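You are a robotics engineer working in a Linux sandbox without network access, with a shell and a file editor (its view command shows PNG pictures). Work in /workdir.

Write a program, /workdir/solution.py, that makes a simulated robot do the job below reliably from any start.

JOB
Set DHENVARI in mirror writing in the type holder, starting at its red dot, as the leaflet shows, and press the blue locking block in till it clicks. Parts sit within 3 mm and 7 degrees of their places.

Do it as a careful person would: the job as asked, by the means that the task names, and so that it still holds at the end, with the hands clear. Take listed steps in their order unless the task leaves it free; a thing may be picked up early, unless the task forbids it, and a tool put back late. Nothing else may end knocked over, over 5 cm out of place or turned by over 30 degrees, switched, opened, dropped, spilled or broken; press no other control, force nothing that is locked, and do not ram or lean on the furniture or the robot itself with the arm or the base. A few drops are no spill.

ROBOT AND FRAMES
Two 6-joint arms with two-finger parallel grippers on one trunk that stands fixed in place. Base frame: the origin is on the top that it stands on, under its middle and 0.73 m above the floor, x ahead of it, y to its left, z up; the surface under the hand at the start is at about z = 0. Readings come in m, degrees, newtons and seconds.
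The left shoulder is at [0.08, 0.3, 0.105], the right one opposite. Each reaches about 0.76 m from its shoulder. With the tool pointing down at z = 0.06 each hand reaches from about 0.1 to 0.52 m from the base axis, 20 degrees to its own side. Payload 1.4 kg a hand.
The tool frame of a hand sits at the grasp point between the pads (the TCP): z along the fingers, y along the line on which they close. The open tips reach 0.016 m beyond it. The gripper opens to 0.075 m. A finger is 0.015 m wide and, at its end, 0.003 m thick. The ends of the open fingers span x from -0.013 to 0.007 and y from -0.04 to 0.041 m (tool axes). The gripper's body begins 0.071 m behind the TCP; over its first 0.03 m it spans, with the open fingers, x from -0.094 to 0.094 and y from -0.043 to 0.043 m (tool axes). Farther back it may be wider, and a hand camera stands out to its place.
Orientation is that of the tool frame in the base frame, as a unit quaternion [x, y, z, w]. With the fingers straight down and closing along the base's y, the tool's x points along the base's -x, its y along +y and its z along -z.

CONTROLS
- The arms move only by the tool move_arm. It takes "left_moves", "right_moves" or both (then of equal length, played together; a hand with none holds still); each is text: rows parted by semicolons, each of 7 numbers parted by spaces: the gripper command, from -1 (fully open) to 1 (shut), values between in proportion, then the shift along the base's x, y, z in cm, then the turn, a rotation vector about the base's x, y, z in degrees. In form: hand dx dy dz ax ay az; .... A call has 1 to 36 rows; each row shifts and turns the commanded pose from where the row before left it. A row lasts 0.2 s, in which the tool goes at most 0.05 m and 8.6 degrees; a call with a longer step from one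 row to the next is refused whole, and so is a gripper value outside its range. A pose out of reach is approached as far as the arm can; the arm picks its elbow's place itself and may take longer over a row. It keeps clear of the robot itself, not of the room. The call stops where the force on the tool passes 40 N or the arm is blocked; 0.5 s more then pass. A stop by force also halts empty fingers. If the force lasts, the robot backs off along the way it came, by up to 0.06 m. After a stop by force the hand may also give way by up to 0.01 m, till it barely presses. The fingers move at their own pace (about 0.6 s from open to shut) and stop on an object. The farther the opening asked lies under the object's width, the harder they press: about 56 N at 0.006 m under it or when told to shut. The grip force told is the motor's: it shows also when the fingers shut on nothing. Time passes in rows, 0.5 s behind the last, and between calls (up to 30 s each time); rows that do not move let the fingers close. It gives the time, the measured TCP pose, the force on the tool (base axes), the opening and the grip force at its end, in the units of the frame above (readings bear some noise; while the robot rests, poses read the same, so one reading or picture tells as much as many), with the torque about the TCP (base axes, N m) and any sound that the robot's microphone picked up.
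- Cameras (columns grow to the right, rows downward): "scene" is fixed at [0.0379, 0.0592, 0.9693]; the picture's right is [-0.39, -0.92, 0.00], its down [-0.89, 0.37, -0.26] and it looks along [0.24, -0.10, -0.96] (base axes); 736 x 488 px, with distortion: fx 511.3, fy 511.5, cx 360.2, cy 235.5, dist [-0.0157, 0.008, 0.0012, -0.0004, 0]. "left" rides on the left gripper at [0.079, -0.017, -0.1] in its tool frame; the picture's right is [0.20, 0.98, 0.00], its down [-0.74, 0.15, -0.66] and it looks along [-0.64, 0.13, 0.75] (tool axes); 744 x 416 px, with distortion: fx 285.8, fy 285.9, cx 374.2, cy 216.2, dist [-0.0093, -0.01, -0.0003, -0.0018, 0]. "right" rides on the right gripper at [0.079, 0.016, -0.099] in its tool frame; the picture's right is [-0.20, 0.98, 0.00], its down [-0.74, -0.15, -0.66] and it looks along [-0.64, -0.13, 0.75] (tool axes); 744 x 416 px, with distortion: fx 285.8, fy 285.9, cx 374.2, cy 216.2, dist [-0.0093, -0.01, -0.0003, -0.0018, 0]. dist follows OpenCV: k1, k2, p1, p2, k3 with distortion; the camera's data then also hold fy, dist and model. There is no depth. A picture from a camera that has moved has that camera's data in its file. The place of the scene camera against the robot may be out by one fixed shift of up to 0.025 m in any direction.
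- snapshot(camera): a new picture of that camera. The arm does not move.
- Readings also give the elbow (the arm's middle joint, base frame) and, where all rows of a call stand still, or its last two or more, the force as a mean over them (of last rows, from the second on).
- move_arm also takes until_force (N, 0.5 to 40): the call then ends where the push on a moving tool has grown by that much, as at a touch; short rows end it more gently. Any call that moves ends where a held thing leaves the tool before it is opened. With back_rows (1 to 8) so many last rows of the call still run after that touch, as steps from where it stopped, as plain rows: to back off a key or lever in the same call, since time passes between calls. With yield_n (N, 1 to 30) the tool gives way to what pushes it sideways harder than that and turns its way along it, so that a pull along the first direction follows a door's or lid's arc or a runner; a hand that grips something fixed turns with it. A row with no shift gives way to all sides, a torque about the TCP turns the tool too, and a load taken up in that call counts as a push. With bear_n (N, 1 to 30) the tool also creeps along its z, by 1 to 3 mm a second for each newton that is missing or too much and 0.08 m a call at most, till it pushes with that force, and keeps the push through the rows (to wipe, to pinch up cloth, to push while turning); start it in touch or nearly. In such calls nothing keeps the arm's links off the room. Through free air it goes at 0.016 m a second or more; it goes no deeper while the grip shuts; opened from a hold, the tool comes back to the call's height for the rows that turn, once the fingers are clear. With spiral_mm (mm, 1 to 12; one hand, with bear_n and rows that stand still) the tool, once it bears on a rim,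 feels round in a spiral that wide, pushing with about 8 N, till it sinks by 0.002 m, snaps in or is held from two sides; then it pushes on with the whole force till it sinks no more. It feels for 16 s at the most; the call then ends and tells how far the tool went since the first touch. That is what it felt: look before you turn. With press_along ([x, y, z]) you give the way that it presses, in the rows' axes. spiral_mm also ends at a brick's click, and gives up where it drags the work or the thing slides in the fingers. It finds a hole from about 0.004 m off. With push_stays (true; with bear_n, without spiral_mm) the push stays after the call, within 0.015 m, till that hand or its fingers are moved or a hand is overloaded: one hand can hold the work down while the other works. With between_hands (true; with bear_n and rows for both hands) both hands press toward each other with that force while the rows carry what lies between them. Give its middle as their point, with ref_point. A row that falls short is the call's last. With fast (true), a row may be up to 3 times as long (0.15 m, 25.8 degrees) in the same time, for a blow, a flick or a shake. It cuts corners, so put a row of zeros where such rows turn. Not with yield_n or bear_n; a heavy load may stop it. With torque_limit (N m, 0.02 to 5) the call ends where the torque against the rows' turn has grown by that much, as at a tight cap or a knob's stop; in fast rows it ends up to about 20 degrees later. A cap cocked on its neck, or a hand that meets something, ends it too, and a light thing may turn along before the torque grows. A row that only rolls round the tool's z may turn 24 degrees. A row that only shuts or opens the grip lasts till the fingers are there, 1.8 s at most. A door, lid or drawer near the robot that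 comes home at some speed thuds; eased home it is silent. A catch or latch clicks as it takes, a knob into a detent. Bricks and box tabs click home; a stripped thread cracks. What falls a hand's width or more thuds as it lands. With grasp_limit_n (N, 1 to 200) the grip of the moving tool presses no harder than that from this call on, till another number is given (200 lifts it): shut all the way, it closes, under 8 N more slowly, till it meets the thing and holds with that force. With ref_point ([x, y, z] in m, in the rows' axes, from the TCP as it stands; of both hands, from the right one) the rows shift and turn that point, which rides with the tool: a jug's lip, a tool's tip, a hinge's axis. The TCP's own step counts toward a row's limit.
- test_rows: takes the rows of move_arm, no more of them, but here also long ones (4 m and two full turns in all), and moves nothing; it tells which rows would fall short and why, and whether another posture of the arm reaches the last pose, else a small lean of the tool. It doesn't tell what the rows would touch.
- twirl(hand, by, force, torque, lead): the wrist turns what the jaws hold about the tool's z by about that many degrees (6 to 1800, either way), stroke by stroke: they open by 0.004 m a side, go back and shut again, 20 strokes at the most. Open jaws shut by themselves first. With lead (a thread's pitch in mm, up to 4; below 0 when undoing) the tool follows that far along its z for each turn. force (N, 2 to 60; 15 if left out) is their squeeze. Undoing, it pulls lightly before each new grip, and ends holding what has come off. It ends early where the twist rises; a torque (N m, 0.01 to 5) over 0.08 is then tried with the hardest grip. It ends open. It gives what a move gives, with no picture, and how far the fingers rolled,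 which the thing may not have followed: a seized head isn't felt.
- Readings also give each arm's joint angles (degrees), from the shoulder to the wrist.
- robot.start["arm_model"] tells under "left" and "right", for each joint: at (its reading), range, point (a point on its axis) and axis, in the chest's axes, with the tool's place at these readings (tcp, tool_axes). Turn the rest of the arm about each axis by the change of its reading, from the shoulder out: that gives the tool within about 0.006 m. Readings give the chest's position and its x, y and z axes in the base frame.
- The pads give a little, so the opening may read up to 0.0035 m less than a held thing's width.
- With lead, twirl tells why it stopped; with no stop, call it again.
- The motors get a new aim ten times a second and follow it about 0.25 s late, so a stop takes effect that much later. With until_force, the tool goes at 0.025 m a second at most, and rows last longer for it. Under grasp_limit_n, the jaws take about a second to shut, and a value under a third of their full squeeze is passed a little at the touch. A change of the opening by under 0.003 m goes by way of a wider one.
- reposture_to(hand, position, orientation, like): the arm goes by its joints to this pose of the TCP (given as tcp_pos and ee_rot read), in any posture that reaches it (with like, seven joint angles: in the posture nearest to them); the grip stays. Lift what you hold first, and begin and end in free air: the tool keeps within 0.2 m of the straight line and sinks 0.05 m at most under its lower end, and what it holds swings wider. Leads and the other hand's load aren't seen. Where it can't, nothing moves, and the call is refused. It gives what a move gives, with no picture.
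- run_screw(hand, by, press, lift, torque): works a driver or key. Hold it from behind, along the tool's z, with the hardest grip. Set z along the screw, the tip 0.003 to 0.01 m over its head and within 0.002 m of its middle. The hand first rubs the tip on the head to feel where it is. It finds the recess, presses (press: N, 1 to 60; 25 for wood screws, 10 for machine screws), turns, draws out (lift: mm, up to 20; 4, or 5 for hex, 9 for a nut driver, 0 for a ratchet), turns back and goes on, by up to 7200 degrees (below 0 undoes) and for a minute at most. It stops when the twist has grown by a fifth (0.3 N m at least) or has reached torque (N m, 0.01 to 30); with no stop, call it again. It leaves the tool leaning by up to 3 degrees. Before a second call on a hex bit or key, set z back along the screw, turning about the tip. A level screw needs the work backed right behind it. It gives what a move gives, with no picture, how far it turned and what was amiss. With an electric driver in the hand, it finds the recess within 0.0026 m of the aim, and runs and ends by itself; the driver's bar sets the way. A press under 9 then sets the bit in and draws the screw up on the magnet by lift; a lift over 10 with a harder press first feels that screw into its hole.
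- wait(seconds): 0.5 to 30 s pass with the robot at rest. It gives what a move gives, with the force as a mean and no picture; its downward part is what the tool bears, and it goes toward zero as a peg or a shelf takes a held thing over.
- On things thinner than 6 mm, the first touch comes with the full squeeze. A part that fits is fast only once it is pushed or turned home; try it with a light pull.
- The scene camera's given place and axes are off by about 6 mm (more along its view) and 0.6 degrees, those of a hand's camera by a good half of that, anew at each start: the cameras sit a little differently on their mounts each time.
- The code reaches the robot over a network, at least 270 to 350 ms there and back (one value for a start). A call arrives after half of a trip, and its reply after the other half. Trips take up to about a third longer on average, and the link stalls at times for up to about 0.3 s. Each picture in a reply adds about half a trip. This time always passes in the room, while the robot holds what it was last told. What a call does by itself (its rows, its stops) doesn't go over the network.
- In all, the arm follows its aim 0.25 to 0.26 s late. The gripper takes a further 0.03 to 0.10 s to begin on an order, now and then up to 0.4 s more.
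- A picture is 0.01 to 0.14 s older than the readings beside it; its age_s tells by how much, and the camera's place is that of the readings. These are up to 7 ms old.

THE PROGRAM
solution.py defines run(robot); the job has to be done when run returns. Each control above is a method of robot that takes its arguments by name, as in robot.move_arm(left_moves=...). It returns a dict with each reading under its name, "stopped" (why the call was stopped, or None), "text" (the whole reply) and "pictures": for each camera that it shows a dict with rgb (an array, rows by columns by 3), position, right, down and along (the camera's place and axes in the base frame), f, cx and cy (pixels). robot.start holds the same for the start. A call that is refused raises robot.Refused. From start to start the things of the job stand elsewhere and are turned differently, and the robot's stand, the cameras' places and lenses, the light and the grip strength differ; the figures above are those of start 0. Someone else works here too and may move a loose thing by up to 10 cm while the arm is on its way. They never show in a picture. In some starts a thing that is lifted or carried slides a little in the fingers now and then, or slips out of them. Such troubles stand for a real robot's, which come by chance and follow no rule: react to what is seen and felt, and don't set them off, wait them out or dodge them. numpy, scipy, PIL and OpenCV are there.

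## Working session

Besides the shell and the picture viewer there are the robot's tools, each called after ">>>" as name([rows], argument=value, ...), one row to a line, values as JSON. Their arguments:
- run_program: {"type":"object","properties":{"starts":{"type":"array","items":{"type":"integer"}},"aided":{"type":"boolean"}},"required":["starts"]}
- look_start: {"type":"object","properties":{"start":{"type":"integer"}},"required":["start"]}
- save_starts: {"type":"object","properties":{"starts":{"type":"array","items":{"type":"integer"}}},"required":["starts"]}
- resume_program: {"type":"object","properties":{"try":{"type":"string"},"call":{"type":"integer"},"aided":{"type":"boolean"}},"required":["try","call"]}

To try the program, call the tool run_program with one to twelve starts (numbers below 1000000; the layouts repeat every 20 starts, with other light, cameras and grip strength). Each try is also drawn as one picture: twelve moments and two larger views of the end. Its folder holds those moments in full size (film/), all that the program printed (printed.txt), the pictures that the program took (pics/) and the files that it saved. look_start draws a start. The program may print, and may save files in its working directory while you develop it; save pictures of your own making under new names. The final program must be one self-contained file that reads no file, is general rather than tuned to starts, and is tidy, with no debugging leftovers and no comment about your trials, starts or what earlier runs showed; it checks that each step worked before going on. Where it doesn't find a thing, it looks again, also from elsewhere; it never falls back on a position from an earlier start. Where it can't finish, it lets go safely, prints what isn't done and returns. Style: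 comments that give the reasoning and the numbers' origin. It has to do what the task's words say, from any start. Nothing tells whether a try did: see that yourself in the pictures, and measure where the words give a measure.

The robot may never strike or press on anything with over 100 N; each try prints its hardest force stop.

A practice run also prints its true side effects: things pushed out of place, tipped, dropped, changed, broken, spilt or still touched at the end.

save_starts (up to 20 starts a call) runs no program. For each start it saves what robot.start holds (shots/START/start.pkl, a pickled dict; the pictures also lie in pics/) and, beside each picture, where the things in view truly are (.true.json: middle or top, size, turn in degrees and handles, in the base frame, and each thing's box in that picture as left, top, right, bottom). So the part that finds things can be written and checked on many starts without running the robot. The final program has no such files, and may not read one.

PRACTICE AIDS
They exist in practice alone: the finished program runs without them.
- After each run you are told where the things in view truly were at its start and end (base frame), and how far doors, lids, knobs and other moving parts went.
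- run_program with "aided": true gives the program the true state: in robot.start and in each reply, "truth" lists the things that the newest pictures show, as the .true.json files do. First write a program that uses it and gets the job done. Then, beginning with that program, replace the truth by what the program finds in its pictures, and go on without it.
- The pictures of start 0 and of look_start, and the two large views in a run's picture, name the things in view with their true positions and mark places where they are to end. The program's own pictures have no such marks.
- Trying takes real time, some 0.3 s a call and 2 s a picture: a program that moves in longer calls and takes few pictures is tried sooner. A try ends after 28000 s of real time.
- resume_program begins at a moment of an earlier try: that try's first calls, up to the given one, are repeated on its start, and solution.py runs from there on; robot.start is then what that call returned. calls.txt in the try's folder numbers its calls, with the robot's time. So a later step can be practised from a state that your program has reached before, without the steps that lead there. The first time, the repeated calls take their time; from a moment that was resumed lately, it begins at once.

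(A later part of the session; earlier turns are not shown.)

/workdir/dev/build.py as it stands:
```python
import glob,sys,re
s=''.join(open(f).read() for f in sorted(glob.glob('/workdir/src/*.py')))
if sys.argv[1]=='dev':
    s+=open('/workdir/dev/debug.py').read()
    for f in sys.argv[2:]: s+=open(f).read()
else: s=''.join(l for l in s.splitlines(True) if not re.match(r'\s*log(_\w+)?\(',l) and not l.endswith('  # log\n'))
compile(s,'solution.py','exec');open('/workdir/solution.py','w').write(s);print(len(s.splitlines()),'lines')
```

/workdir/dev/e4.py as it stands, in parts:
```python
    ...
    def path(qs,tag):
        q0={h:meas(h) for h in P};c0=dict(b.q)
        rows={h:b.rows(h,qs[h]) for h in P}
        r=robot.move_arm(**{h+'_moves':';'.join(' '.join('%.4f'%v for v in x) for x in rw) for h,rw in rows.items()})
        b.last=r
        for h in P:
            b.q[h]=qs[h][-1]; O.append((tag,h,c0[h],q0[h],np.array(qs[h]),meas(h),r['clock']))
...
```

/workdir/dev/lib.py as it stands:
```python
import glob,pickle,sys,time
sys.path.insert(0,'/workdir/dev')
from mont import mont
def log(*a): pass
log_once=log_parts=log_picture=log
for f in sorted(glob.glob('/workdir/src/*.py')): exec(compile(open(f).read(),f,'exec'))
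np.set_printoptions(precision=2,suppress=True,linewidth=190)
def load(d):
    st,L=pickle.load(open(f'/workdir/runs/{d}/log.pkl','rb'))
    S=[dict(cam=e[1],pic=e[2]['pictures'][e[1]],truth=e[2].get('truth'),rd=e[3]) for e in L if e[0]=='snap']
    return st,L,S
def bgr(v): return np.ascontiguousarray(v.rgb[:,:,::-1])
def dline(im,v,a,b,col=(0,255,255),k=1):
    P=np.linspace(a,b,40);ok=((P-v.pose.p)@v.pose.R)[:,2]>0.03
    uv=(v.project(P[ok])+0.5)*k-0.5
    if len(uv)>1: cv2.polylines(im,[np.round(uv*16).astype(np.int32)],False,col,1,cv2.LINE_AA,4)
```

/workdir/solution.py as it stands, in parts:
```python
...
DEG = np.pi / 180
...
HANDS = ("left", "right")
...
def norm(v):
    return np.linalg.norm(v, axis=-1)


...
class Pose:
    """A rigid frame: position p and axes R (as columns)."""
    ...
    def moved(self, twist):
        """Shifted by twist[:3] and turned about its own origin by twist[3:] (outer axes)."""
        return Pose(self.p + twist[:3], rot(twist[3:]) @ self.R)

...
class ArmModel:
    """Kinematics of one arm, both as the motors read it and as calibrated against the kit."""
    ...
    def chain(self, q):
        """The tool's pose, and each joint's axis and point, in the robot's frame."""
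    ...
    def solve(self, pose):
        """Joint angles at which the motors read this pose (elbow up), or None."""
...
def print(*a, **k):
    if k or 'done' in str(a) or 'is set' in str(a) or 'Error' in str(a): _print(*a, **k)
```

```bash
cd /workdir; export OMP_NUM_THREADS=1 OPENBLAS_NUM_THREADS=1; python dev/build.py dev; cat > dev/t30.py <<'E'
import sys,pickle,numpy as np
sys.path.insert(0,'/workdir')
import solution as S
from solution import *
np.set_printoptions(precision=1,suppress=True,linewidth=200)
for d in ['012_start1033','011_start1013']:
    start,rec=pickle.load(open(f'runs/{d}/rec.pkl','rb'))
    print(start['arm_model']['left']['range'])
    last=-9
    for i,(name,kw,c) in enumerate(rec):
        for hand in HANDS:
            k=[k for k in c if k.startswith(hand+' hand out')]
            if k:
                if i-last>6:
                    m=ArmModel(start,hand)
                    prev=rec[i-1][2]
                    pk=[r[2] for r in rec[:i] if hand+'_tcp_pos' in r[2]][-1]
                    print(d,i+1,hand,c[k[0]],'\n  before',pk[hand+'_joint angles'],pk[hand+'_tcp_pos'],'\n  after',c[hand+'_joint angles'],c[hand+'_tcp_pos'], {a:b for a,b in kw.items() if not a.endswith('moves')})
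                    pose=Pose(pk[hand+'_tcp_pos'],Rotation.from_quat(pk[hand+'_ee_rot']).as_matrix())
                    if 'joint' in c[k[0]]:
                      for n,row in enumerate(kw[hand+'_moves'].split(';')):
                        v=np.array(row.split(),float)
                        pose=pose.moved(np.r_[v[1:4]/100,v[4:]*DEG])
                        q=m.solve(pose)
                        print('     ',n+1,None if q is None else q/DEG,pose.p*1e3)
                last=i
E
python dev/t30.py | head -150
```

```text
1991 lines
[[-148.0, 173.0], [-88.0, 118.0], [0.0, 0.0], [2.0, 175.0], [-88.0, 88.0], [2.0, 178.0], [-118.0, 118.0]]
012_start1033 549 right row 3 (row 3: the arm would meet the robot's body; short by 0.008 m and 0.0 degrees) 
  before [92.6, -22.9, 0.0, 146.9, 61.7, 129.0, -82.4] [0.1926, -0.1633, 0.0863] 
  after [92.7, -19.4, 0.0, 151.2, 53.4, 128.9, -82.4] [0.192, -0.1604, 0.0608] {}
012_start1033 613 left row 2 (row 2: the arm would meet the robot's body; short by 0.013 m and 0.0 degrees) 
  before [93.5, -21.7, 0.0, 146.3, 62.4, 127.4, -85.4] [0.1875, 0.1594, 0.0828] 
  after [93.8, -21.1, 0.0, 147.9, 60.5, 127.4, -85.5] [0.187, 0.1603, 0.0751] {}
012_start1033 720 left row 23 (row 23: joint 4 at its end (1 is at the shoulder); short by 0.018 m and 6.0 degrees) 
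  before [80.9, -14.4, 0.0, 139.9, 52.4, 128.2, -103.0] [0.2272, 0.1191, 0.0895] 
  after [8.1, 14.4, 0.0, 77.9, 87.4, 92.5, -8.4] [0.3497, 0.2724, 0.1706] {'fast': True}
      1 [ -80.8  -14.3  139.7   52.7 -128.   102.4] [227.1 120.3  89.8]
      2 [ -80.6  -14.5  139.4   53.8 -127.7  100.6] [226.7 123.9  90.8]
      3 [ -80.3  -14.9  138.9   55.5 -127.    97.6] [225.8 129.6  92.5]
      4 [ -79.9  -15.4  138.2   57.8 -126.1   93.5] [224.4 137.5  94.7]
      5 [ -79.4  -16.   137.3   60.5 -124.9   88.5] [222.2 147.2  97.6]
      6 [ -78.6  -16.7  136.3   63.6 -123.4   82.6] [219.1 158.3 101.1]
      7 [ -77.6  -17.5  135.1   66.8 -121.7   76.1] [215.1 170.3 105. ]
      8 [ -76.3  -18.2  133.7   70.  -119.8   69.3] [210.4 182.4 109.3]
      9 [ -74.4  -18.9  132.    72.9 -117.7   62.3] [205.6 194.  113.9]
      10 [ -71.8  -19.4  130.2   75.5 -115.6   55.7] [201.3 204.5 118.8]
      11 [ -68.2  -19.6  128.1   77.5 -113.3   49.5] [198.5 213.5 123.7]
      12 [ -63.6  -19.4  125.7   79.  -111.1   44.2] [198.2 220.8 128.6]
      13 [ -57.9  -18.6  123.    79.9 -108.9   39.8] [201.3 226.6 133.5]
      14 [ -51.3  -17.2  119.9   80.3 -106.7   36.1] [208.2 231.4 138.1]
      15 [ -44.2  -15.1  116.5   80.4 -104.4   32.9] [219.  235.7 142.5]
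      16 [ -37.1  -12.1  112.5   80.5 -102.2   29.8] [233.4 239.9 146.7]
      17 [ -30.3   -8.5  108.    80.6 -100.    26.7] [250.6 244.5 150.5]
      18 [-24.2  -4.3 103.   81.  -97.9  23.3] [269.8 249.6 154.1]
      19 [-18.9   0.1  97.6  81.8 -96.   19.7] [290.  255.3 157.5]
      20 [-14.3   4.7  91.8  82.9 -94.2  16.1] [310.2 261.5 160.6]
      21 [-10.5   9.2  86.   84.3 -92.7  12.5] [329.5 268.  163.4]
      22 [ -7.3  13.3  80.2  85.9 -91.4   9.3] [347.  274.5 166. ]
      23 [ -4.8  17.1  74.9  87.5 -90.3   6.4] [362.1 280.7 168.3]
      24 [ -2.8  20.2  70.2  89.1 -89.4   4.1] [374.3 286.1 170.2]
      25 [ -1.5  22.7  66.5  90.4 -88.8   2.4] [383.2 290.2 171.6]
      26 [ -0.7  24.2  64.1  91.3 -88.4   1.4] [388.6 292.9 172.5]
      27 [ -0.4  24.7  63.3  91.6 -88.3   1. ] [390.5 293.8 172.8]
      28 [ -0.9  24.3  64.3  91.1 -88.3   0.5] [389.3 290.2 171.2]
      29 [ -2.6  23.1  67.1  89.5 -88.2  -1.1] [385.4 279.7 166.5]
      30 [ -5.1  21.3  71.5  87.  -88.2  -3.6] [378.4 263.5 158.8]
      31 [ -8.5  19.   77.   83.9 -88.1  -6.8] [367.5 243.4 148.7]
      32 [-12.4  16.3  83.3  80.3 -88.  -10.5] [352.5 221.6 136.8]
      33 [-16.6  13.5  89.8  76.7 -87.9 -14.6] [333.9 200.5 123.8]
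      34 [-20.8  10.8  96.2  73.2 -87.8 -18.6] [313.  182.  110.8]
      35 [-24.8   8.2 102.1  70.1 -87.7 -22.4] [291.7 167.4  98.6]
      36 [-28.2   5.9 107.   67.5 -87.6 -25.6] [272.3 157.   88.2]
012_start1033 745 left row 3 (row 3: joint 4 at its end (1 is at the shoulder); short by 0.005 m and 3.0 degrees) 
  before [14.6, 19.5, 0.0, 72.5, 87.7, 85.6, -101.0] [0.4207, 0.2377, 0.1621] 
  after [15.6, 19.3, 0.0, 73.0, 87.7, 85.6, -107.0] [0.4216, 0.229, 0.161] {'fast': True}
      1 [-14.8  19.5  72.4  87.9 -85.5 102. ] [420.4 235.9 162.7]
      2 [-15.5  19.2  72.5  88.3 -85.5 105. ] [419.4 230.8 164.3]
      3 [-16.6  18.6  72.6  88.8 -85.5 110. ] [417.8 222.8 166.9]
      4 [-18.   17.9  72.9  89.6 -85.6 117. ] [415.5 212.6 170. ]
      5 [-19.4  17.   73.3  90.4 -85.6 125.8] [412.5 200.8 173.4]
      6 [-20.6  16.3  73.6  91.2 -85.8 136.3] [409.  188.3 176.7]
      7 [-21.7  15.7  73.7  92.  -85.9 148.1] [405.3 175.4 179.5]
      8 [-22.5  15.5  73.6  92.7 -86.2 160.8] [401.5 162.6 181.5]
      9 [-23.1  15.7  73.1  93.4 -86.5 173.9] [398.  150.  182.7]
      10 [ -23.7   16.5   72.1   93.8  -86.9 -173.1] [394.7 137.8 182.9]
      11 [ -24.3   17.6   70.8   94.2  -87.2 -160.9] [391.5 126.1 182.3]
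      12 [ -24.9   19.    69.3   94.4  -87.5 -149.8] [388.4 115.2 181.1]
      13 [ -25.7   20.5   67.7   94.6  -87.7 -140.4] [385.4 105.6 179.5]
      14 [ -26.4   21.8   66.3   94.7  -87.9 -132.8] [382.7  97.5 177.9]
      15 [ -27.    22.9   65.2   94.7  -88.1 -127.3] [380.5  91.5 176.5]
      16 [ -27.4   23.5   64.5   94.8  -88.1 -124. ] [379.   87.7 175.5]
      17 [ -27.6   23.8   64.3   94.8  -88.2 -122.8] [378.5  86.4 175.2]
012_start1033 767 left row 3 (row 3: joint 4, 6 at its end (1 is at the shoulder); short by 0.006 m and 3.0 degrees) 
  before [13.6, 20.9, 0.0, 70.0, 87.8, 85.6, -106.8] [0.4345, 0.2393, 0.1653] 
  after [15.5, 23.9, 0.0, 66.7, 87.8, 85.2, -117.1] [0.4516, 0.2173, 0.1618] {'fast': True}
      1 [-14.   21.4  69.3  87.9 -85.5 108.3] [437.2 236.1 165. ]
      2 [-14.7  22.8  67.6  88.1 -85.2 113.2] [445.1 226.4 164.2]
      3 [-15.8  25.1  64.6  88.6 -84.5 121.2] [457.2 210.1 162.8]
      4 [-17.3  28.6  60.   89.5 -83.6 131.9] [472.  187.  160.8]
      5 [-18.9  33.6  53.1  91.5 -82.4 145. ] [487.5 156.9 158.3]
      6 [-20.9  41.1  41.7  95.7 -81.1 159.7] [501.5 120.3 155.2]
      7 None [511.9  78.2 151.7]
      8 None [516.5  32.2 148.1]
      9 None [514.4 -14.9 144.6]
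      10 None [505.6 -60.1 141.4]
      11 None [ 491.9 -100.1  138.8]
      12 None [ 476.  -132.6  136.7]
      13 None [ 461.5 -156.2  135.3]
      14 None [ 451.4 -170.3  134.5]
      15 None [ 447.8 -175.1  134.2]
012_start1033 801 left row 2 (row 2: joint 4 at its end (1 is at the shoulder); short by 0.009 m and 0.0 degrees) 
  before [4.0, 11.7, 0.0, 75.4, 87.8, 97.1, 25.1] [0.3561, 0.2811, 0.1919] 
  after [5.9, 12.5, 0.0, 74.8, 87.7, 97.2, 26.5] [0.3592, 0.2705, 0.1904] {}
      1 [ -5.   12.4  74.5  88.3 -97.2 -26.1] [357.8 275.9 192.5]
      2 [ -7.6  14.2  71.8  89.7 -97.4 -28.8] [362.2 260.6 194.1]
      3 [-11.4  17.2  67.5  91.9 -97.7 -32.9] [367.3 236.5 196.3]
      4 [-16.2  20.8  61.9  94.9 -98.  -38. ] [370.8 206.  198.7]
      5 [-21.3  24.9  55.6  98.3 -98.2 -43.5] [370.6 172.1 200.8]
      6 [-26.4  29.   49.  102.  -98.3 -48.9] [366.1 138.5 202.3]
      7 [-31.   32.6  43.  105.5 -98.3 -53.8] [357.8 108.4 203. ]
      8 [-34.8  35.6  38.1 108.4 -98.3 -58. ] [347.9  84.1 203.1]
      9 [-37.7  37.7  34.6 110.5 -98.3 -61.1] [338.6  66.7 202.7]
      10 [-39.5  38.9  32.7 111.7 -98.2 -63. ] [332.1  56.3 202.3]
      11 [-40.1  39.3  32.1 112.1 -98.2 -63.7] [329.8  52.9 202.2]
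012_start1033 815 left row 7 (row 7: joint 4 at its end (1 is at the shoulder); short by 0.032 m and 1.0 degrees) 
  before [-29.0, 2.1, 0.0, 86.8, 81.5, 91.1, -9.4] [0.2921, 0.4403, 0.1898] 
  after [12.2, 8.9, 0.0, 78.8, 87.2, 97.2, 32.1] [0.3406, 0.2368, 0.1915] {}
      1 [ 27.3   2.3  86.5  81.6 -91.4   7.8] [296.2 433.8 189.9]
      2 [ 22.8   3.   85.7  82.1 -92.3   3.2] [307.4 414.4 190.3]
      3 [ 16.    4.1  84.3  83.  -93.7  -3.8] [321.9 383.2 190.9]
      4 [  7.5   5.8  82.4  84.3 -95.2 -12.4] [335.1 342.3 191.4]
      5 [ -1.4   7.7  80.1  86.1 -96.6 -21.7] [342.8 296.1 191.9]
      6 [-10.1   9.8  77.6  88.1 -97.8 -30.7] [343.4 250.  192.3]
      7 [-17.6  11.6  75.4  90.1 -98.6 -38.6] [337.9 209.4 192.5]
      8 [-23.5  12.9  73.7  91.6 -99.1 -44.7] [329.8 178.4 192.5]
      9 [-27.1  13.8  72.7  92.7 -99.3 -48.5] [322.9 159.3 192.5]
      10 [-28.4  14.1  72.3  93.  -99.4 -49.9] [320.2 152.8 192.5]
012_start1033 827 left row 9 (row 9: joint 4 at its end (1 is at the shoulder); short by 0.039 m and 14.0 degrees) 
  before [-40.5, 17.5, 0.0, 68.5, 84.1, 87.8, -21.3] [0.3131, 0.5286, 0.1893] 
  after [-5.0, 16.2, 0.0, 75.8, 87.6, 69.2, -85.1] [0.3989, 0.3114, 0.1651] {'fast': True}
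      1 [ 39.8  17.5  68.6  84.1 -87.5  22.5] [315.8 525.4 189. ]
      2 [ 37.8  17.2  69.2  83.9 -86.2  26. ] [323.7 515.8 188.2]
      3 [ 34.7  16.7  70.1  83.7 -84.3  31.8] [335.9 499.4 186.7]
      4 [ 30.6  16.2  71.1  83.7 -81.7  39.5] [350.7 476.3 184.7]
      5 [ 25.5  15.8  72.3  84.1 -78.7  48.9] [366.2 446.3 182.1]
      6 [ 19.7  15.5  73.3  85.  -75.5  59.6] [380.3 409.7 178.9]
      7 [ 13.3  15.4  74.3  86.4 -72.4  71.1] [390.7 367.6 175.4]
      8 [  6.5  15.5  75.1  88.2 -69.7  82.9] [395.4 321.6 171.8]
      9 [ -0.4  15.6  75.9  90.1 -67.4  94.4] [393.4 274.5 168.2]
      10 [ -7.2  15.8  76.7  92.1 -65.8 104.9] [384.7 229.3 164.9]
      11 [-13.5  16.   77.5  93.7 -64.6 114.1] [371.  189.3 162.2]
      12 [-19.   16.1  78.2  95.  -63.8 121.6] [355.3 156.8 160.1]
      13 [-23.2  16.1  78.8  95.9 -63.3 127. ] [340.8 133.2 158.6]
      14 [-25.8  16.1  79.1  96.4 -63.1 130.3] [330.7 119.  157.7]
      15 [-26.7  16.1  79.3  96.6 -63.  131.4] [327.  114.2 157.4]
012_start1033 855 left row 7 (row 7: joint 4 at its end (1 is at the shoulder); short by 0.006 m and 15.0 degrees) 
  before [59.6, 27.5, 0.0, 65.1, 64.6, 86.4, -6.8] [0.2787, -0.0842, 0.1497] 
  after [62.8, 35.4, 0.0, 51.2, 88.1, 111.9, 69.6] [0.2735, -0.0633, 0.1509] {'fast': True}
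      1 [-59.7  27.1  65.7  64.4 -87.6   4.1] [278.9 -82.1 149.8]
      2 [-60.   26.   67.1  64.2 -91.3  -3.8] [278.9 -76.6 150.2]
      3 [-60.5  25.4  67.7  65.5 -97.  -16.3] [278.4 -69.6 150.8]
      4 [ -61.3   26.5   65.6   70.  -103.6  -32.7] [277.1 -63.8 151.5]
      5 [ -62.1   30.2   59.3   78.6 -109.3  -51.8] [276.2 -61.1 152.1]
      6 [ -62.5   37.1   47.9   91.  -112.7  -71.6] [277.1 -61.8 152.5]
      7 [ -62.3   48.5   27.8  107.4 -113.4  -89.4] [280.4 -64.7 152.8]
      8 None [285.2 -67.9 152.9]
      9 None [289.3 -70.1 152.8]
      10 None [290.9 -71.  152.8]
012_start1033 893 left row 15 (row 15: joint 4 at its end (1 is at the shoulder); short by 0.011 m and 9.0 degrees) 
  before [56.2, 23.8, 0.0, 76.7, 87.4, 126.6, 86.2] [0.3043, 0.0502, 0.13] 
  after [45.4, 30.2, 0.0, 64.2, 87.4, 67.1, -87.4] [0.3182, 0.0041, 0.1306] {'fast': True}
      1 [ -56.3   23.5   77.    86.8 -126.6  -84.9] [303.6  49.8 130.2]
      2 [ -56.6   22.4   78.4   84.8 -126.2  -81.1] [301.4  48.5 130.2]
      3 [ -57.    20.6   80.5   81.6 -125.4  -74.9] [298.   46.6 130.6]
      4 [ -57.4   18.1   83.3   77.4 -123.8  -66.3] [293.6  44.6 131.1]
      5 [ -57.6   15.3   86.6   72.5 -121.3  -55.6] [288.9  42.8 131.9]Traceback (most recent call last):
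  File "/workdir/dev/t30.py", line 18, in <module>
    print(d,i+1,hand,c[k[0]],'\n  before',pk[hand+'_joint angles'],pk[hand+'_tcp_pos'],'\n  after',c[hand+'_joint angles'],c[hand+'_tcp_pos'], {a:b for a,b in kw.items() if not a.endswith('moves')})
    ~~~~~^^^^^^^^^^^^^^^^^^^^^^^^^^^^^^^^^^^^^^^^^^^^^^^^^^^^^^^^^^^^^^^^^^^^^^^^^^^^^^^^^^^^^^^^^^^^^^^^^^^^^^^^^^^^^^^^^^^^^^^^^^^^^^^^^^^^^^^^^^^^^^^^^^^^^^^^^^^^^^^^^^^^^^^^^^^^^^^^^^^^^^^^^^^^^
BrokenPipeError: [Errno 32] Broken pipe
```

```bash
cd /workdir; export OMP_NUM_THREADS=1 OPENBLAS_NUM_THREADS=1; cat > dev/t31.py <<'E'
import sys,pickle,glob,numpy as np
sys.path.insert(0,'/workdir')
import solution as S
from solution import *
np.set_printoptions(precision=1,suppress=True,linewidth=200)
rows=[]
for d in sorted(glob.glob('runs/0[01]*_start*')):
    try: start,rec=pickle.load(open(f'{d}/rec.pkl','rb'))
    except Exception: continue
    ms={h:ArmModel(start,h) for h in HANDS}
    for i,(name,kw,c) in enumerate(rec):
        for hand in HANDS:
            if hand+'_moves' in kw and hand+'_tcp_pos' in c:
                m=ms[hand]
                q=m.solve(Pose(c[hand+'_tcp_pos'],Rotation.from_quat(c[hand+'_ee_rot']).as_matrix()))
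                if q is None: continue
                if q[2]<138*DEG: continue
                k=[c[k] for k in c if k.startswith(hand+' hand out')]
                tool,axes,pts=m.chain(q)
                s=np.array([1,np.sign(pts[0,1]),1])
                rows.append((d[5:],i+1,bool(k and 'body' in k[0]),q/DEG,pts[3]*s*1e3,pts[5]*s*1e3,tool.p*s*1e3,(tool*m.mount).p*s*1e3))
print(len(rows), m.points*1e3)
rows.sort(key=lambda r:-r[3][2])
for r in rows[:40]: print(*r)
print()
for r in rows:
    if r[2]: print(*r)
print()
rows.sort(key=lambda r:norm(r[4]-(0,0,100)))
for r in rows[:25]: print(*r)
E
python dev/t31.py | cut -c1-200
```

```text
369 [[ 59.9 300.   64.2]
 [ 79.9 299.8 105.1]
 [192.7 298.8 343.8]
 [444.7 296.5 353.9]
 [481.7 296.2 278.7]
 [441.1 296.4 244.7]]
011_start1019 336 False [ -76.8  -17.6  161.8   25.3 -133.4  106.8] [ 90.3 171.2 193.4] [118.1 159.   95.5] [241.2 162.6  32.7] [228.2 175.8 158.6]
011_start1019 337 False [ -76.6  -17.6  161.7   25.4 -133.3  106.7] [ 90.6 171.2 193.5] [118.3 159.1  95.5] [241.3 163.1  32.5] [228.5 176.4 158.4]
011_start1019 109 False [ -62.3  -18.7  161.    41.1 -133.1   86.8] [121.7 182.3 198.1] [140.3 198.8  98.6] [245.  261.   33.2] [229.7 267.5 159.4]
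011_start1019 107 False [ -62.3  -18.7  161.    41.1 -133.    86.8] [121.8 182.4 198.2] [140.3 198.8  98.6] [244.9 261.   33. ] [229.8 267.5 159.2]
012_start1039 205 False [ -76.3  -18.3  160.8   27.1 -132.2  107.4] [ 91.5 169.9 198. ] [118.9 158.1  99.5] [240.6 161.6  34.1] [230.7 174.6 160.5]
012_start1039 206 False [ -76.4  -18.2  160.7   27.2 -132.2  107.1] [ 91.4 169.5 198. ] [118.7 157.7  99.5] [240.4 161.4  34.1] [230.4 174.8 160.5]
012_start1039 289 False [ -76.3  -17.8  160.6   27.2 -131.7  107.4] [ 91.8 168.7 197.4] [118.8 157.5  98.6] [239.8 161.3  31.9] [231.2 173.8 158.5]
012_start1039 290 False [ -76.2  -17.7  160.6   27.1 -131.6  107.4] [ 92.  168.6 197.4] [119.  157.3  98.6] [240.  161.1  31.9] [231.4 173.6 158.5]
011_start1014 251 False [ -80.   -19.9  160.3   28.5 -129.1  101.6] [ 83.1 169.6 202.7] [108.4 154.2 103.2] [226.7 151.7  31.9] [222.8 176.5 156.9]
011_start1014 250 False [ -80.   -19.8  160.3   28.  -129.1  101.8] [ 83.2 169.4 202.4] [108.6 153.4 103.1] [227.1 150.5  32. ] [223.  175.8 156.9]
012_start1025 337 False [ -85.8  -17.   158.4   31.1 -129.6   96.9] [ 70.3 158.1 203.5] [ 93.7 146.7 103.1] [211.6 140.6  31.3] [209.  164.  156.5]
012_start1025 336 False [ -85.9  -16.8  158.3   31.2 -129.8   96.8] [ 69.9 157.6 203.4] [ 93.3 146.4 103.1] [211.5 140.4  31.7] [208.5 163.5 157. ]
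011_start1019 106 False [ -62.1  -23.1  158.    48.8 -132.7   86.2] [121.8 183.  217.4] [139.9 200.  117.7] [243.5 263.   51.4] [228.9 269.8 177.6]
010_start25 405 False [ -78.6  -33.   156.8   21.5 -118.   -39.4] [ 82.4 189.1 240.1] [110.6 133.7 153.6] [155.6  96.6  28.4] [ 41.  149.7  47. ]
010_start25 404 False [ -78.7  -33.   156.7   21.6 -118.   -39.5] [ 82.2 189.1 240.2] [110.4 133.7 153.7] [155.4  96.6  28.5] [ 40.8 149.7  47.1]
009_start17 213 False [ 30.9 -33.1 155.7  20.3  69.5 -22.3] [158.1 241.3 245. ] [207.3 197.4 159.6] [230.6 148.2  32.6] [155.7 250.3  54.5]
009_start17 215 False [ 30.8 -33.1 155.7  20.3  69.4 -22.3] [158.2 241.3 245. ] [207.4 197.5 159.6] [230.7 148.3  32.6] [155.8 250.4  54.5]
011_start1014 103 False [  0.4 -28.4 154.8  11.2 -89.7  -2.1] [187.3 300.9 240.2] [261.  301.1 159.4] [316.7 299.2  33. ] [192.5 279.2  53.2]
011_start1014 105 False [  0.4 -28.4 154.7  11.3 -89.7  -2.1] [187.4 300.9 240.4] [261.1 301.1 159.6] [316.8 299.2  33.2] [192.6 279.2  53.4]
012_start1038 229 False [-44.2 -29.4 154.7  10.1 -79.6  10.9] [149.7 212.5 242.3] [199.9 154.7 164.9] [232.6 101.2  41.8] [154.2 201.1  54.7]
012_start1038 230 False [-44.3 -29.4 154.7  10.1 -79.6  10.8] [149.5 212.4 242.4] [199.7 154.5 165. ] [232.4 101.   41.9] [154.  200.9  54.8]
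012_start1039 286 False [-27.1 -27.8 154.3  20.9 -70.1  25.1] [175.1 241.1 241.1] [221.  204.2 150.7] [240.7 163.6  20.1] [163.6 260.4  50.5]
012_start1039 284 False [-27.  -27.8 154.3  21.1 -70.1  25.1] [175.3 241.1 241.3] [221.  204.3 150.8] [240.5 163.9  20.1] [163.4 260.6  50.8]
008_start6 133 False [ -70.9  -24.7  154.2   22.3 -117.8  -39.5] [105.  170.7 235.1] [136.8 129.1 142.4] [181.3 111.9  12.7] [ 61.3 146.8  40.1]
011_start1004 209 False [-44.3 -28.5 154.1  10.5 -78.3  10.2] [151.8 210.5 242.9] [200.5 153.  164.6] [229.4  98.5  40.9] [152.2 199.1  55. ]
011_start1004 207 False [-44.2 -28.4 154.1  10.6 -78.3  10.2] [152.1 210.5 243. ] [200.9 153.1 164.7] [229.7  98.7  40.9] [152.4 199.2  55.1]
008_start6 137 False [ -69.9  -24.3  154.    21.6 -117.3  -38.6] [107.5 170.4 235.1] [140.1 128.4 142.6] [184.5 110.9  13. ] [ 64.5 145.9  40.3]
011_start1014 101 False [  0.5 -27.6 154.   11.3 -89.6  -2. ] [190.5 301.3 242.1] [264.1 301.6 161.3] [319.8 299.7  34.9] [195.6 279.7  55.1]
009_start6 138 False [ -70.8  -24.   153.9   22.2 -118.1  -40.4] [105.8 168.8 234.5] [137.5 127.9 141.5] [182.1 111.3  11.8] [ 61.6 144.4  39.3]
008_start6 135 False [ -69.8  -24.3  153.9   21.7 -117.1  -38.6] [107.8 170.2 235.2] [140.3 128.3 142.7] [184.4 110.9  12.9] [ 64.5 145.9  40.6]
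009_start6 140 False [ -70.9  -23.9  153.9   22.4 -118.2  -40.5] [105.7 168.5 234.6] [137.4 127.9 141.5] [182.  111.5  11.8] [ 61.5 144.5  39.3]
010_start26 125 False [ -70.6  -23.8  153.9   22.3 -118.   -40.2] [106.6 168.3 234.9] [138.5 127.9 141.7] [182.8 111.7  11.9] [ 63.  144.3  39.6]
010_start26 123 False [ -70.6  -23.8  153.8   22.4 -118.   -40.4] [106.6 168.1 235. ] [138.6 127.7 141.7] [182.8 111.6  11.9] [ 62.9 144.   39.6]
011_start1014 99 False [  0.6 -26.6 153.7  10.8 -89.5  -2. ] [193.4 301.5 241.2] [266.7 301.9 160.1] [321.8 300.   33.4] [197.7 279.8  54.2]
011_start1014 91 False [  0.8 -26.7 153.6  10.9 -89.5  -1.7] [193.4 302.  241.9] [266.9 302.7 161. ] [322.2 301.   34.4] [198.  280.8  54.9]
011_start1011 409 False [-39.8 -24.4 153.3  22.8 -57.3  45.8] [167.  210.8 238.4] [192.7 164.7 147.1] [190.1 109.3  20.5] [181.9 234.9  40.4]
011_start1011 411 False [-39.8 -24.4 153.3  22.8 -57.3  45.8] [167.1 210.9 238.4] [192.8 164.7 147.2] [190.2 109.3  20.6] [181.9 234.9  40.4]
011_start1011 407 False [-39.9 -24.4 152.8  23.1 -57.5  45.6] [167.7 210.  240.1] [193.5 163.8 148.9] [191.1 108.6  22.2] [182.5 234.2  42.2]
011_start1019 338 False [ -76.2  -28.4  152.6   45.3 -133.2  107.3] [ 91.2 172.8 249.4] [118.9 160.8 151.4] [241.8 165.1  88.2] [229.3 177.6 214.2]
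011_start1005 276 False [ 46.3 -32.2 151.9  44.5 -49.4  73.1] [144.1 387.9 258.9] [179.6 392.  161.9] [233.6 371.2  36.3] [116.8 420.2  53.6]

012_start1033 549 True [ 92.6 -19.6 151.2  53.4 128.9 -82.4] [ 52.8 145.4 235.7] [ 75.4 153.3 134.7] [192.  160.4  60.8] [188.9 175.4 187.5]
011_start1013 371 True [ 92.3 -22.4 148.5  58.5 128.2 -84.2] [ 53.6 147.5 253.2] [ 75.9 154.8 151.8] [191.6 160.6  76.5] [190.5 174.8 203.4]
011_start1013 370 True [ 92.4 -22.3 148.2  58.8 128.2 -84.2] [ 53.4 146.8 254.4] [ 75.7 154.2 153. ] [191.4 160.   77.7] [190.3 174.2 204.6]
012_start1033 614 True [ -93.7  -20.8  147.9   60.4 -127.3   85.5] [ 49.6 142.9 252.1] [ 71.9 154.5 150.9] [186.8 160.6  74.4] [188.5 167.1 201.6]
012_start1033 613 True [ -93.6  -20.9  147.7   60.5 -127.3   85.6] [ 49.9 142.7 252.8] [ 72.1 154.2 151.6] [187.  160.3  75.1] [188.7 166.8 202.3]

012_start1038 382 False [ -88.    -3.9  147.9   29.4 -132.2   92.1] [ 66.9 105.5 205.4] [ 91.   94.9 105.9] [211.7  89.7  39. ] [203.1 117.3 163.4]
012_start1038 383 False [ -87.9   -4.   148.    29.4 -132.    92.3] [ 67.2 105.8 205.3] [ 91.3  95.1 105.7] [211.9  90.   38.6] [203.5 117.3 163. ]
011_start1011 415 False [ -84.8   -3.7  148.1   29.4 -131.4   97.4] [ 77.6 106.5 204.2] [101.9  97.6 104.3] [221.9  95.3  35.8] [215.3 114.7 161.6]
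011_start1011 414 False [ -84.8   -3.8  148.1   29.4 -131.4   97.5] [ 77.7 106.6 204.3] [102.   97.7 104.4] [222.   95.4  35.9] [215.4 114.8 161.7]
011_start1004 222 False [ -85.5   -4.5  148.8   28.3 -128.2   95.4] [ 74.8 109.7 203.9] [ 97.6  98.5 103.1] [213.7  93.7  28.2] [213.9 118.6 153.3]
011_start1004 220 False [ -85.5   -4.5  148.9   28.1 -128.1   95.5] [ 74.8 110.  203.8] [ 97.6  98.6 103. ] [213.7  93.6  28.1] [213.9 118.7 153.2]
012_start1033 155 False [ -81.4   -3.6  149.6   28.5 -128.9  103.4] [ 88.2 112.5 198.9] [111.6 106.1  97.9] [228.4 106.2  24.1] [227.4 116.4 151. ]
012_start1033 154 False [ -81.5   -3.7  149.7   28.4 -128.9  103.4] [ 88.  112.7 198.9] [111.4 106.1  97.9] [228.2 106.   24.1] [227.2 116.4 151. ]
011_start1014 445 False [ -83.5   -5.2  150.5   25.9 -129.6   98.1] [ 81.  116.3 200.8] [105.1 103.3 100.8] [223.4  99.3  29.5] [219.8 124.1 154.5]
012_start1027 504 False [ -82.1   -4.2  148.8   27.9 -128.9   99.2] [ 86.5 110.3 203. ] [110.3 100.4 102.5] [227.6  99.9  29.4] [225.5 119.7 155.7]
009_start16 218 False [ -80.4   -3.   148.5   28.2 -132.   103.6] [ 92.2 108.2 200.5] [117.3 101.4 100.8] [238.1 103.8  33.7] [229.8 113.8 160.7]
009_start16 217 False [ -80.4   -3.   148.6   28.1 -132.   103.6] [ 92.3 108.5 200.5] [117.5 101.6 100.8] [238.3 104.   33.7] [230.  114.  160.7]
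012_start1027 502 False [ -82.    -4.2  148.9   27.8 -128.9   99.2] [ 86.7 110.8 203. ] [110.5 100.6 102.5] [227.8 100.1  29.4] [225.7 120.2 155.7]
011_start1014 444 False [ -83.4   -5.3  150.5   25.9 -129.4   98.1] [ 81.2 116.6 201. ] [105.3 103.4 101. ] [223.4  99.4  29.4] [220.1 124.5 154.3]
009_start16 383 False [ -79.4   -2.7  148.7   27.  -132.8  104.6] [ 95.6 108.9 199. ] [121.4 101.4  99.9] [243.2 104.7  34.6] [232.9 114.5 161.4]
012_start1027 327 False [ -82.3   -5.   149.8   27.4 -129.1  100.3] [ 85.3 114.4 202.1] [109.3 103.8 101.8] [226.9 101.8  29.2] [224.5 120.8 155.6]
012_start1027 329 False [ -82.3   -5.1  149.9   27.2 -129.1  100.3] [ 85.1 114.8 202.2] [109.1 103.7 101.9] [226.7 101.3  29.3] [224.4 120.8 155.7]
009_start16 384 False [ -79.4   -2.8  148.8   26.8 -132.8  104.7] [ 95.5 109.3 199. ] [121.4 101.5  99.9] [243.1 104.4  34.5] [232.9 114.4 161.3]
011_start1005 92 False [ -79.4   -3.   148.8   46.8 -127.6   66.4] [ 95.7 109.6 199.9] [112.8 135.4 100.3] [216.4 189.9  26.8] [204.8 208.  152.8]
011_start1011 179 False [ -81.8   -5.   149.5   26.7 -129.7  101.4] [ 86.9 113.8 203.2] [111.5 101.8 103.3] [230.   99.   32.2] [226.2 118.6 158.1]
011_start1005 91 False [ -79.3   -3.   148.7   46.8 -127.7   66.7] [ 95.9 109.6 199.8] [113.  135.5 100.3] [216.9 189.9  27.1] [205.2 207.5 153.2]
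011_start1011 177 False [ -81.6   -5.   149.5   26.8 -129.6  101.5] [ 87.5 113.8 203.3] [112.1 101.9 103.3] [230.4  99.4  32. ] [226.8 118.7 157.9]
009_start17 286 False [ -80.2   -4.3  149.4   27.1 -130.7  103.3] [ 92.  113.1 202. ] [117.  103.3 102.2] [236.7 103.7  32.9] [230.9 118.4 159.6]
009_start17 285 False [ -80.1   -4.4  149.4   27.  -130.7  103.3] [ 92.4 113.3 202. ] [117.4 103.5 102.2] [237.1 104.   32.9] [231.2 118.8 159.6]
009_start6 143 False [ -78.8   -3.5  150.1   25.7 -130.3  104.5] [ 96.6 114.9 196.8] [121.6 106.1  96.8] [240.6 108.5  26.6] [235.7 120.8 153.8]
```

```bash
cd /workdir; export OMP_NUM_THREADS=1 OPENBLAS_NUM_THREADS=1; sed -e 's/if q\[2\]<138\*DEG: continue/if abs(q[0])<86*DEG: continue/' -e '/^rows.sort(key=lambda r:-r/,$d' dev/t31.py > dev/t32.py; cat >> dev/t32.py <<'E'
rows.sort(key=lambda r:r[5][0])
seen=set()
for r in rows:
    k=(r[0],r[1]//15)
    if k in seen: continue
    seen.add(k); print(*r)
E
python dev/t32.py | cut -c1-200 | head -50; cat dev/t10.py
```

```text
75 [[ 59.9 300.   64.2]
 [ 79.9 299.8 105.1]
 [192.7 298.8 343.8]
 [444.7 296.5 353.9]
 [481.7 296.2 278.7]
 [441.1 296.4 244.7]]
012_start1033 571 False [ -91.4   42.4   74.    65.6 -128.8  -88.1] [  48.8 -143.6  244.7] [  71.1 -140.7  143.2] [ 118.9 -135.9   13.7] [  -4.9 -148.    40.7]
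012_start1033 568 False [ -91.4   41.5   70.9   69.7 -128.7  -88.3] [  49.3 -143.9  265.3] [  71.5 -140.8  163.7] [ 119.1 -136.    34.1] [  -4.6 -148.5   61.4]
012_start1033 614 True [ -93.7  -20.8  147.9   60.4 -127.3   85.5] [ 49.6 142.9 252.1] [ 71.9 154.5 150.9] [186.8 160.6  74.4] [188.5 167.1 201.6]
011_start1013 374 False [ -91.2   42.2   70.    71.5 -128.3   88.8] [  50.7 -146.8  263.9] [  72.8 -140.9  162.5] [ 188.5 -137.5   87. ] [ 189.  -127.5  213.8]
011_start1013 379 False [ -91.1   46.4   77.2   59.4 -128.4   90. ] [  51.  -148.6  201.5] [  73.  -143.8  100.1] [ 188.9 -142.2   24.8] [ 189.4 -132.4  151.6]
011_start1013 334 False [ -91.    45.5   78.5   58.4 -128.4   91. ] [  51.9 -145.   202.6] [  73.9 -141.   101.1] [ 189.8 -140.7   25.8] [ 190.4 -131.2  152.7]
011_start1013 242 False [ 91.1  43.6  75.7  61.7 130.6 -85.8] [  51.2 -144.8  228.9] [  74.3 -143.5  128.2] [ 192.9 -141.4   57.3] [ 186.8 -121.2  183.2]
012_start1033 550 False [ 92.8 -19.3 151.3  53.2 129.2 -82.7] [ 52.4 144.9 234.7] [ 75.2 153.2 133.8] [192.3 160.   60.7] [188.5 174.2 187.5]
012_start1033 622 False [ 90.7  46.   77.2  59.8 128.6 -86.3] [  54.4 -148.   204.6] [  76.5 -143.   103.2] [ 192.6 -137.6   28.3] [ 190.9 -123.4  155.2]
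012_start1034 291 False [ 89.6  34.7  83.   62.3 128.8  99. ] [  63.2 -115.1  261.1] [  85.2 -114.8  159.6] [ 133.4 -121.1   30.2] [  12.3 -150.6   59.7]
008_start6 161 False [ 89.1  36.3  92.2  45.5 132.6 -96.4] [  66.5 -105.3  212.3] [  90.7 -115.5  112.8] [ 211.6 -125.5   47. ] [ 203.5 -104.7  173.7]
012_start1038 382 False [ -88.    -3.9  147.9   29.4 -132.2   92.1] [ 66.9 105.5 205.4] [ 91.   94.9 105.9] [211.7  89.7  39. ] [203.1 117.3 163.4]
012_start1034 282 False [ -87.3  -15.9  144.8   43.  -128.6  -82.6] [ 68.4 124.2 252. ] [ 91.1 111.  151.4] [139.2 100.7  22.2] [14.7 92.4 49.6]
012_start1033 841 False [ 88.   36.5  94.6  43.9 128.  -97.9] [  74.1 -101.1  201.7] [  96.3 -109.3  100.3] [ 211.7 -117.8   24.7] [ 212.5 -101.7  151.4]
012_start1033 839 False [ 87.8  35.3  96.   44.2 128.1 -97.7] [ 74.8 -96.3 203.9] [  96.9 -103.5  102.5] [ 212.4 -111.    26.9] [213.1 -95.8 153.7]
011_start1004 128 False [ 87.5  36.2  92.9  46.6 131.5 -97.4] [  77.6 -103.6  210.2] [ 101.4 -110.2  110. ] [ 221.3 -115.9   41.5] [ 215.6 -100.2  168.9]
012_start1035 158 False [ -87.1   44.2   80.3   51.4 -131.5   90.9] [  82.1 -139.5  205.2] [ 105.9 -145.5  105. ] [ 225.8 -145.1   36.3] [ 218.2 -121.2  161.2]
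011_start1019 223 False [ 87.1  46.7  75.3  54.  131.  -94.3] [  82.7 -151.   207.6] [ 106.2 -156.9  107.2] [ 225.4 -159.1   37.5] [ 220.  -139.2  164. ]
009_start6 335 False [ 86.2  38.8  89.5  69.1 128.4 -61.6] [  87.2 -114.   205.8] [107.2 -82.2 108.7] [215.7 -31.6  40. ] [201.8 -17.4 167.1]
009_start3 343 False [ 86.6  36.5  94.   44.2 131.2 -96.4] [  83.8 -101.8  203.4] [ 107.6 -109.5  103.3] [ 227.3 -113.7   34.3] [220.5 -94.2 160.5]
009_start3 345 False [ 86.5  36.5  93.9  44.4 131.2 -96.3] [  84.5 -102.   203.7] [ 108.3 -109.5  103.6] [ 228.  -113.3   34.6] [221.1 -94.  160.8]
011_start1019 225 False [ 86.8  44.1  67.8  65.4 130.9 -94.4] [  85.  -152.6  259.2] [ 108.4 -156.1  158.7] [ 227.4 -156.2   88.6] [ 222.2 -139.5  215.5]
from lib import *
import json
def log(*a): pass
class R0:
    def __init__(s,st): s.start=st
def truth_parts(i):
    T={}
    for c in('scene','left','right'):
        for t in json.load(open(f'/workdir/shots/{i}/pics/000_{c}.true.json'))['things']: T[t['name']]=t
    b=T['type kit board']['centre'];org=np.array([b[0]-.04,b[1],0]);P={}
    for n,t in T.items():
        if 'slug' in n or 'block' in n:
            k=BLOCK if 'block' in n else SLUGS[n[7].upper()];h=t['foot_top_z'][1]-t['foot_top_z'][0];c=np.array(t['centre'])-org
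            if not t['tilt']: R=rot_z(t['yaw']*DEG)
            elif abs(h-.02)<.0011: R=rot_z(t['yaw']*DEG)@rot([np.pi/2,0,0])
            else: R=rot_z(t['yaw']*DEG+np.pi/2)@rot([np.pi/2,0,0])@rot_z(np.pi/2)
            if t['tilt'] and R[0,2]>0: R=rot_z(np.pi)@R
            c[2]=ground(c)+half_height(k,R);P[k.name]=Part(k,Pose(c,R))
    return org,P
if __name__=='__main__':
  for i in map(int,sys.argv[1:]):
    st=pickle.load(open(f'shots/{i}/start.pkl','rb'));org,P=truth_parts(i)
    arms=[Arm(R0(st),h) for h in HANDS]
    for a in arms: a.model.base=Pose(-org)
    out=[];t0=time.time();n=0
    def way(arm,a,b,room):
        try: s,e=arm.joints(a) if a else arm.home,arm.joints(b)
        except NoWay: return '!R'
        if arm.freest_way(s,e,room): return ''
        return '!h' if arm.freest_way(s,arm.home,room) and arm.freest_way(arm.home,e,room) else '!W'
    for k in ORDER:
        name=k.name;place=place_of(k).p
        if name not in P: continue
        s=name[0]+('' if P[name].upright() else '~')+':'
        for it in range(6):
            room=Room(Pose(-org),[p for m,p in P.items() if m!=name])
            g=plan_move(arms,room,P[name],place,[])
            if g is None: s+='*';g=plan_rescue(arms,room,P[name],[])
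            if g is None: s+='FAIL';break
            goal=g.goal;arm=g.arm;s+='%s%d%s%s'%(g.arm.hand[0],round(g.tilt/DEG),'n' if g.jaws<g.width+.01 else '','L' if g.lean<0 and goal is None else '');n+=1
            arm.held=None;arm.jaws=g.jaws+.01;s+=way(arm,None,hovering(g.tool),room)
            arm.held=g.held;arm.jaws=0;end=put_pose(g.held,*goal) if goal else seating_pose(g.held,place,-2*g.lean,6,0,6*g.lean)
            s+=way(arm,hovering(g.tool,g.held),hovering(end,g.held),room)
            if goal is None: P[name]=Part(k,Pose(place,TYPE_AXES));break
            pose=end*g.held.pose;up=max((sg*a for a in pose.R.T for sg in(-1,1)),key=lambda a:a[2]);R=levelling(up,UP)@pose.R
            P[name]=Part(k,Pose((*pose.p[:2],goal[0][2]+half_height(k,R)),R));s+=','
        out.append(s)
    print(i,n,' '.join(out),'%.0fs'%(time.time()-t0),flush=True)
```

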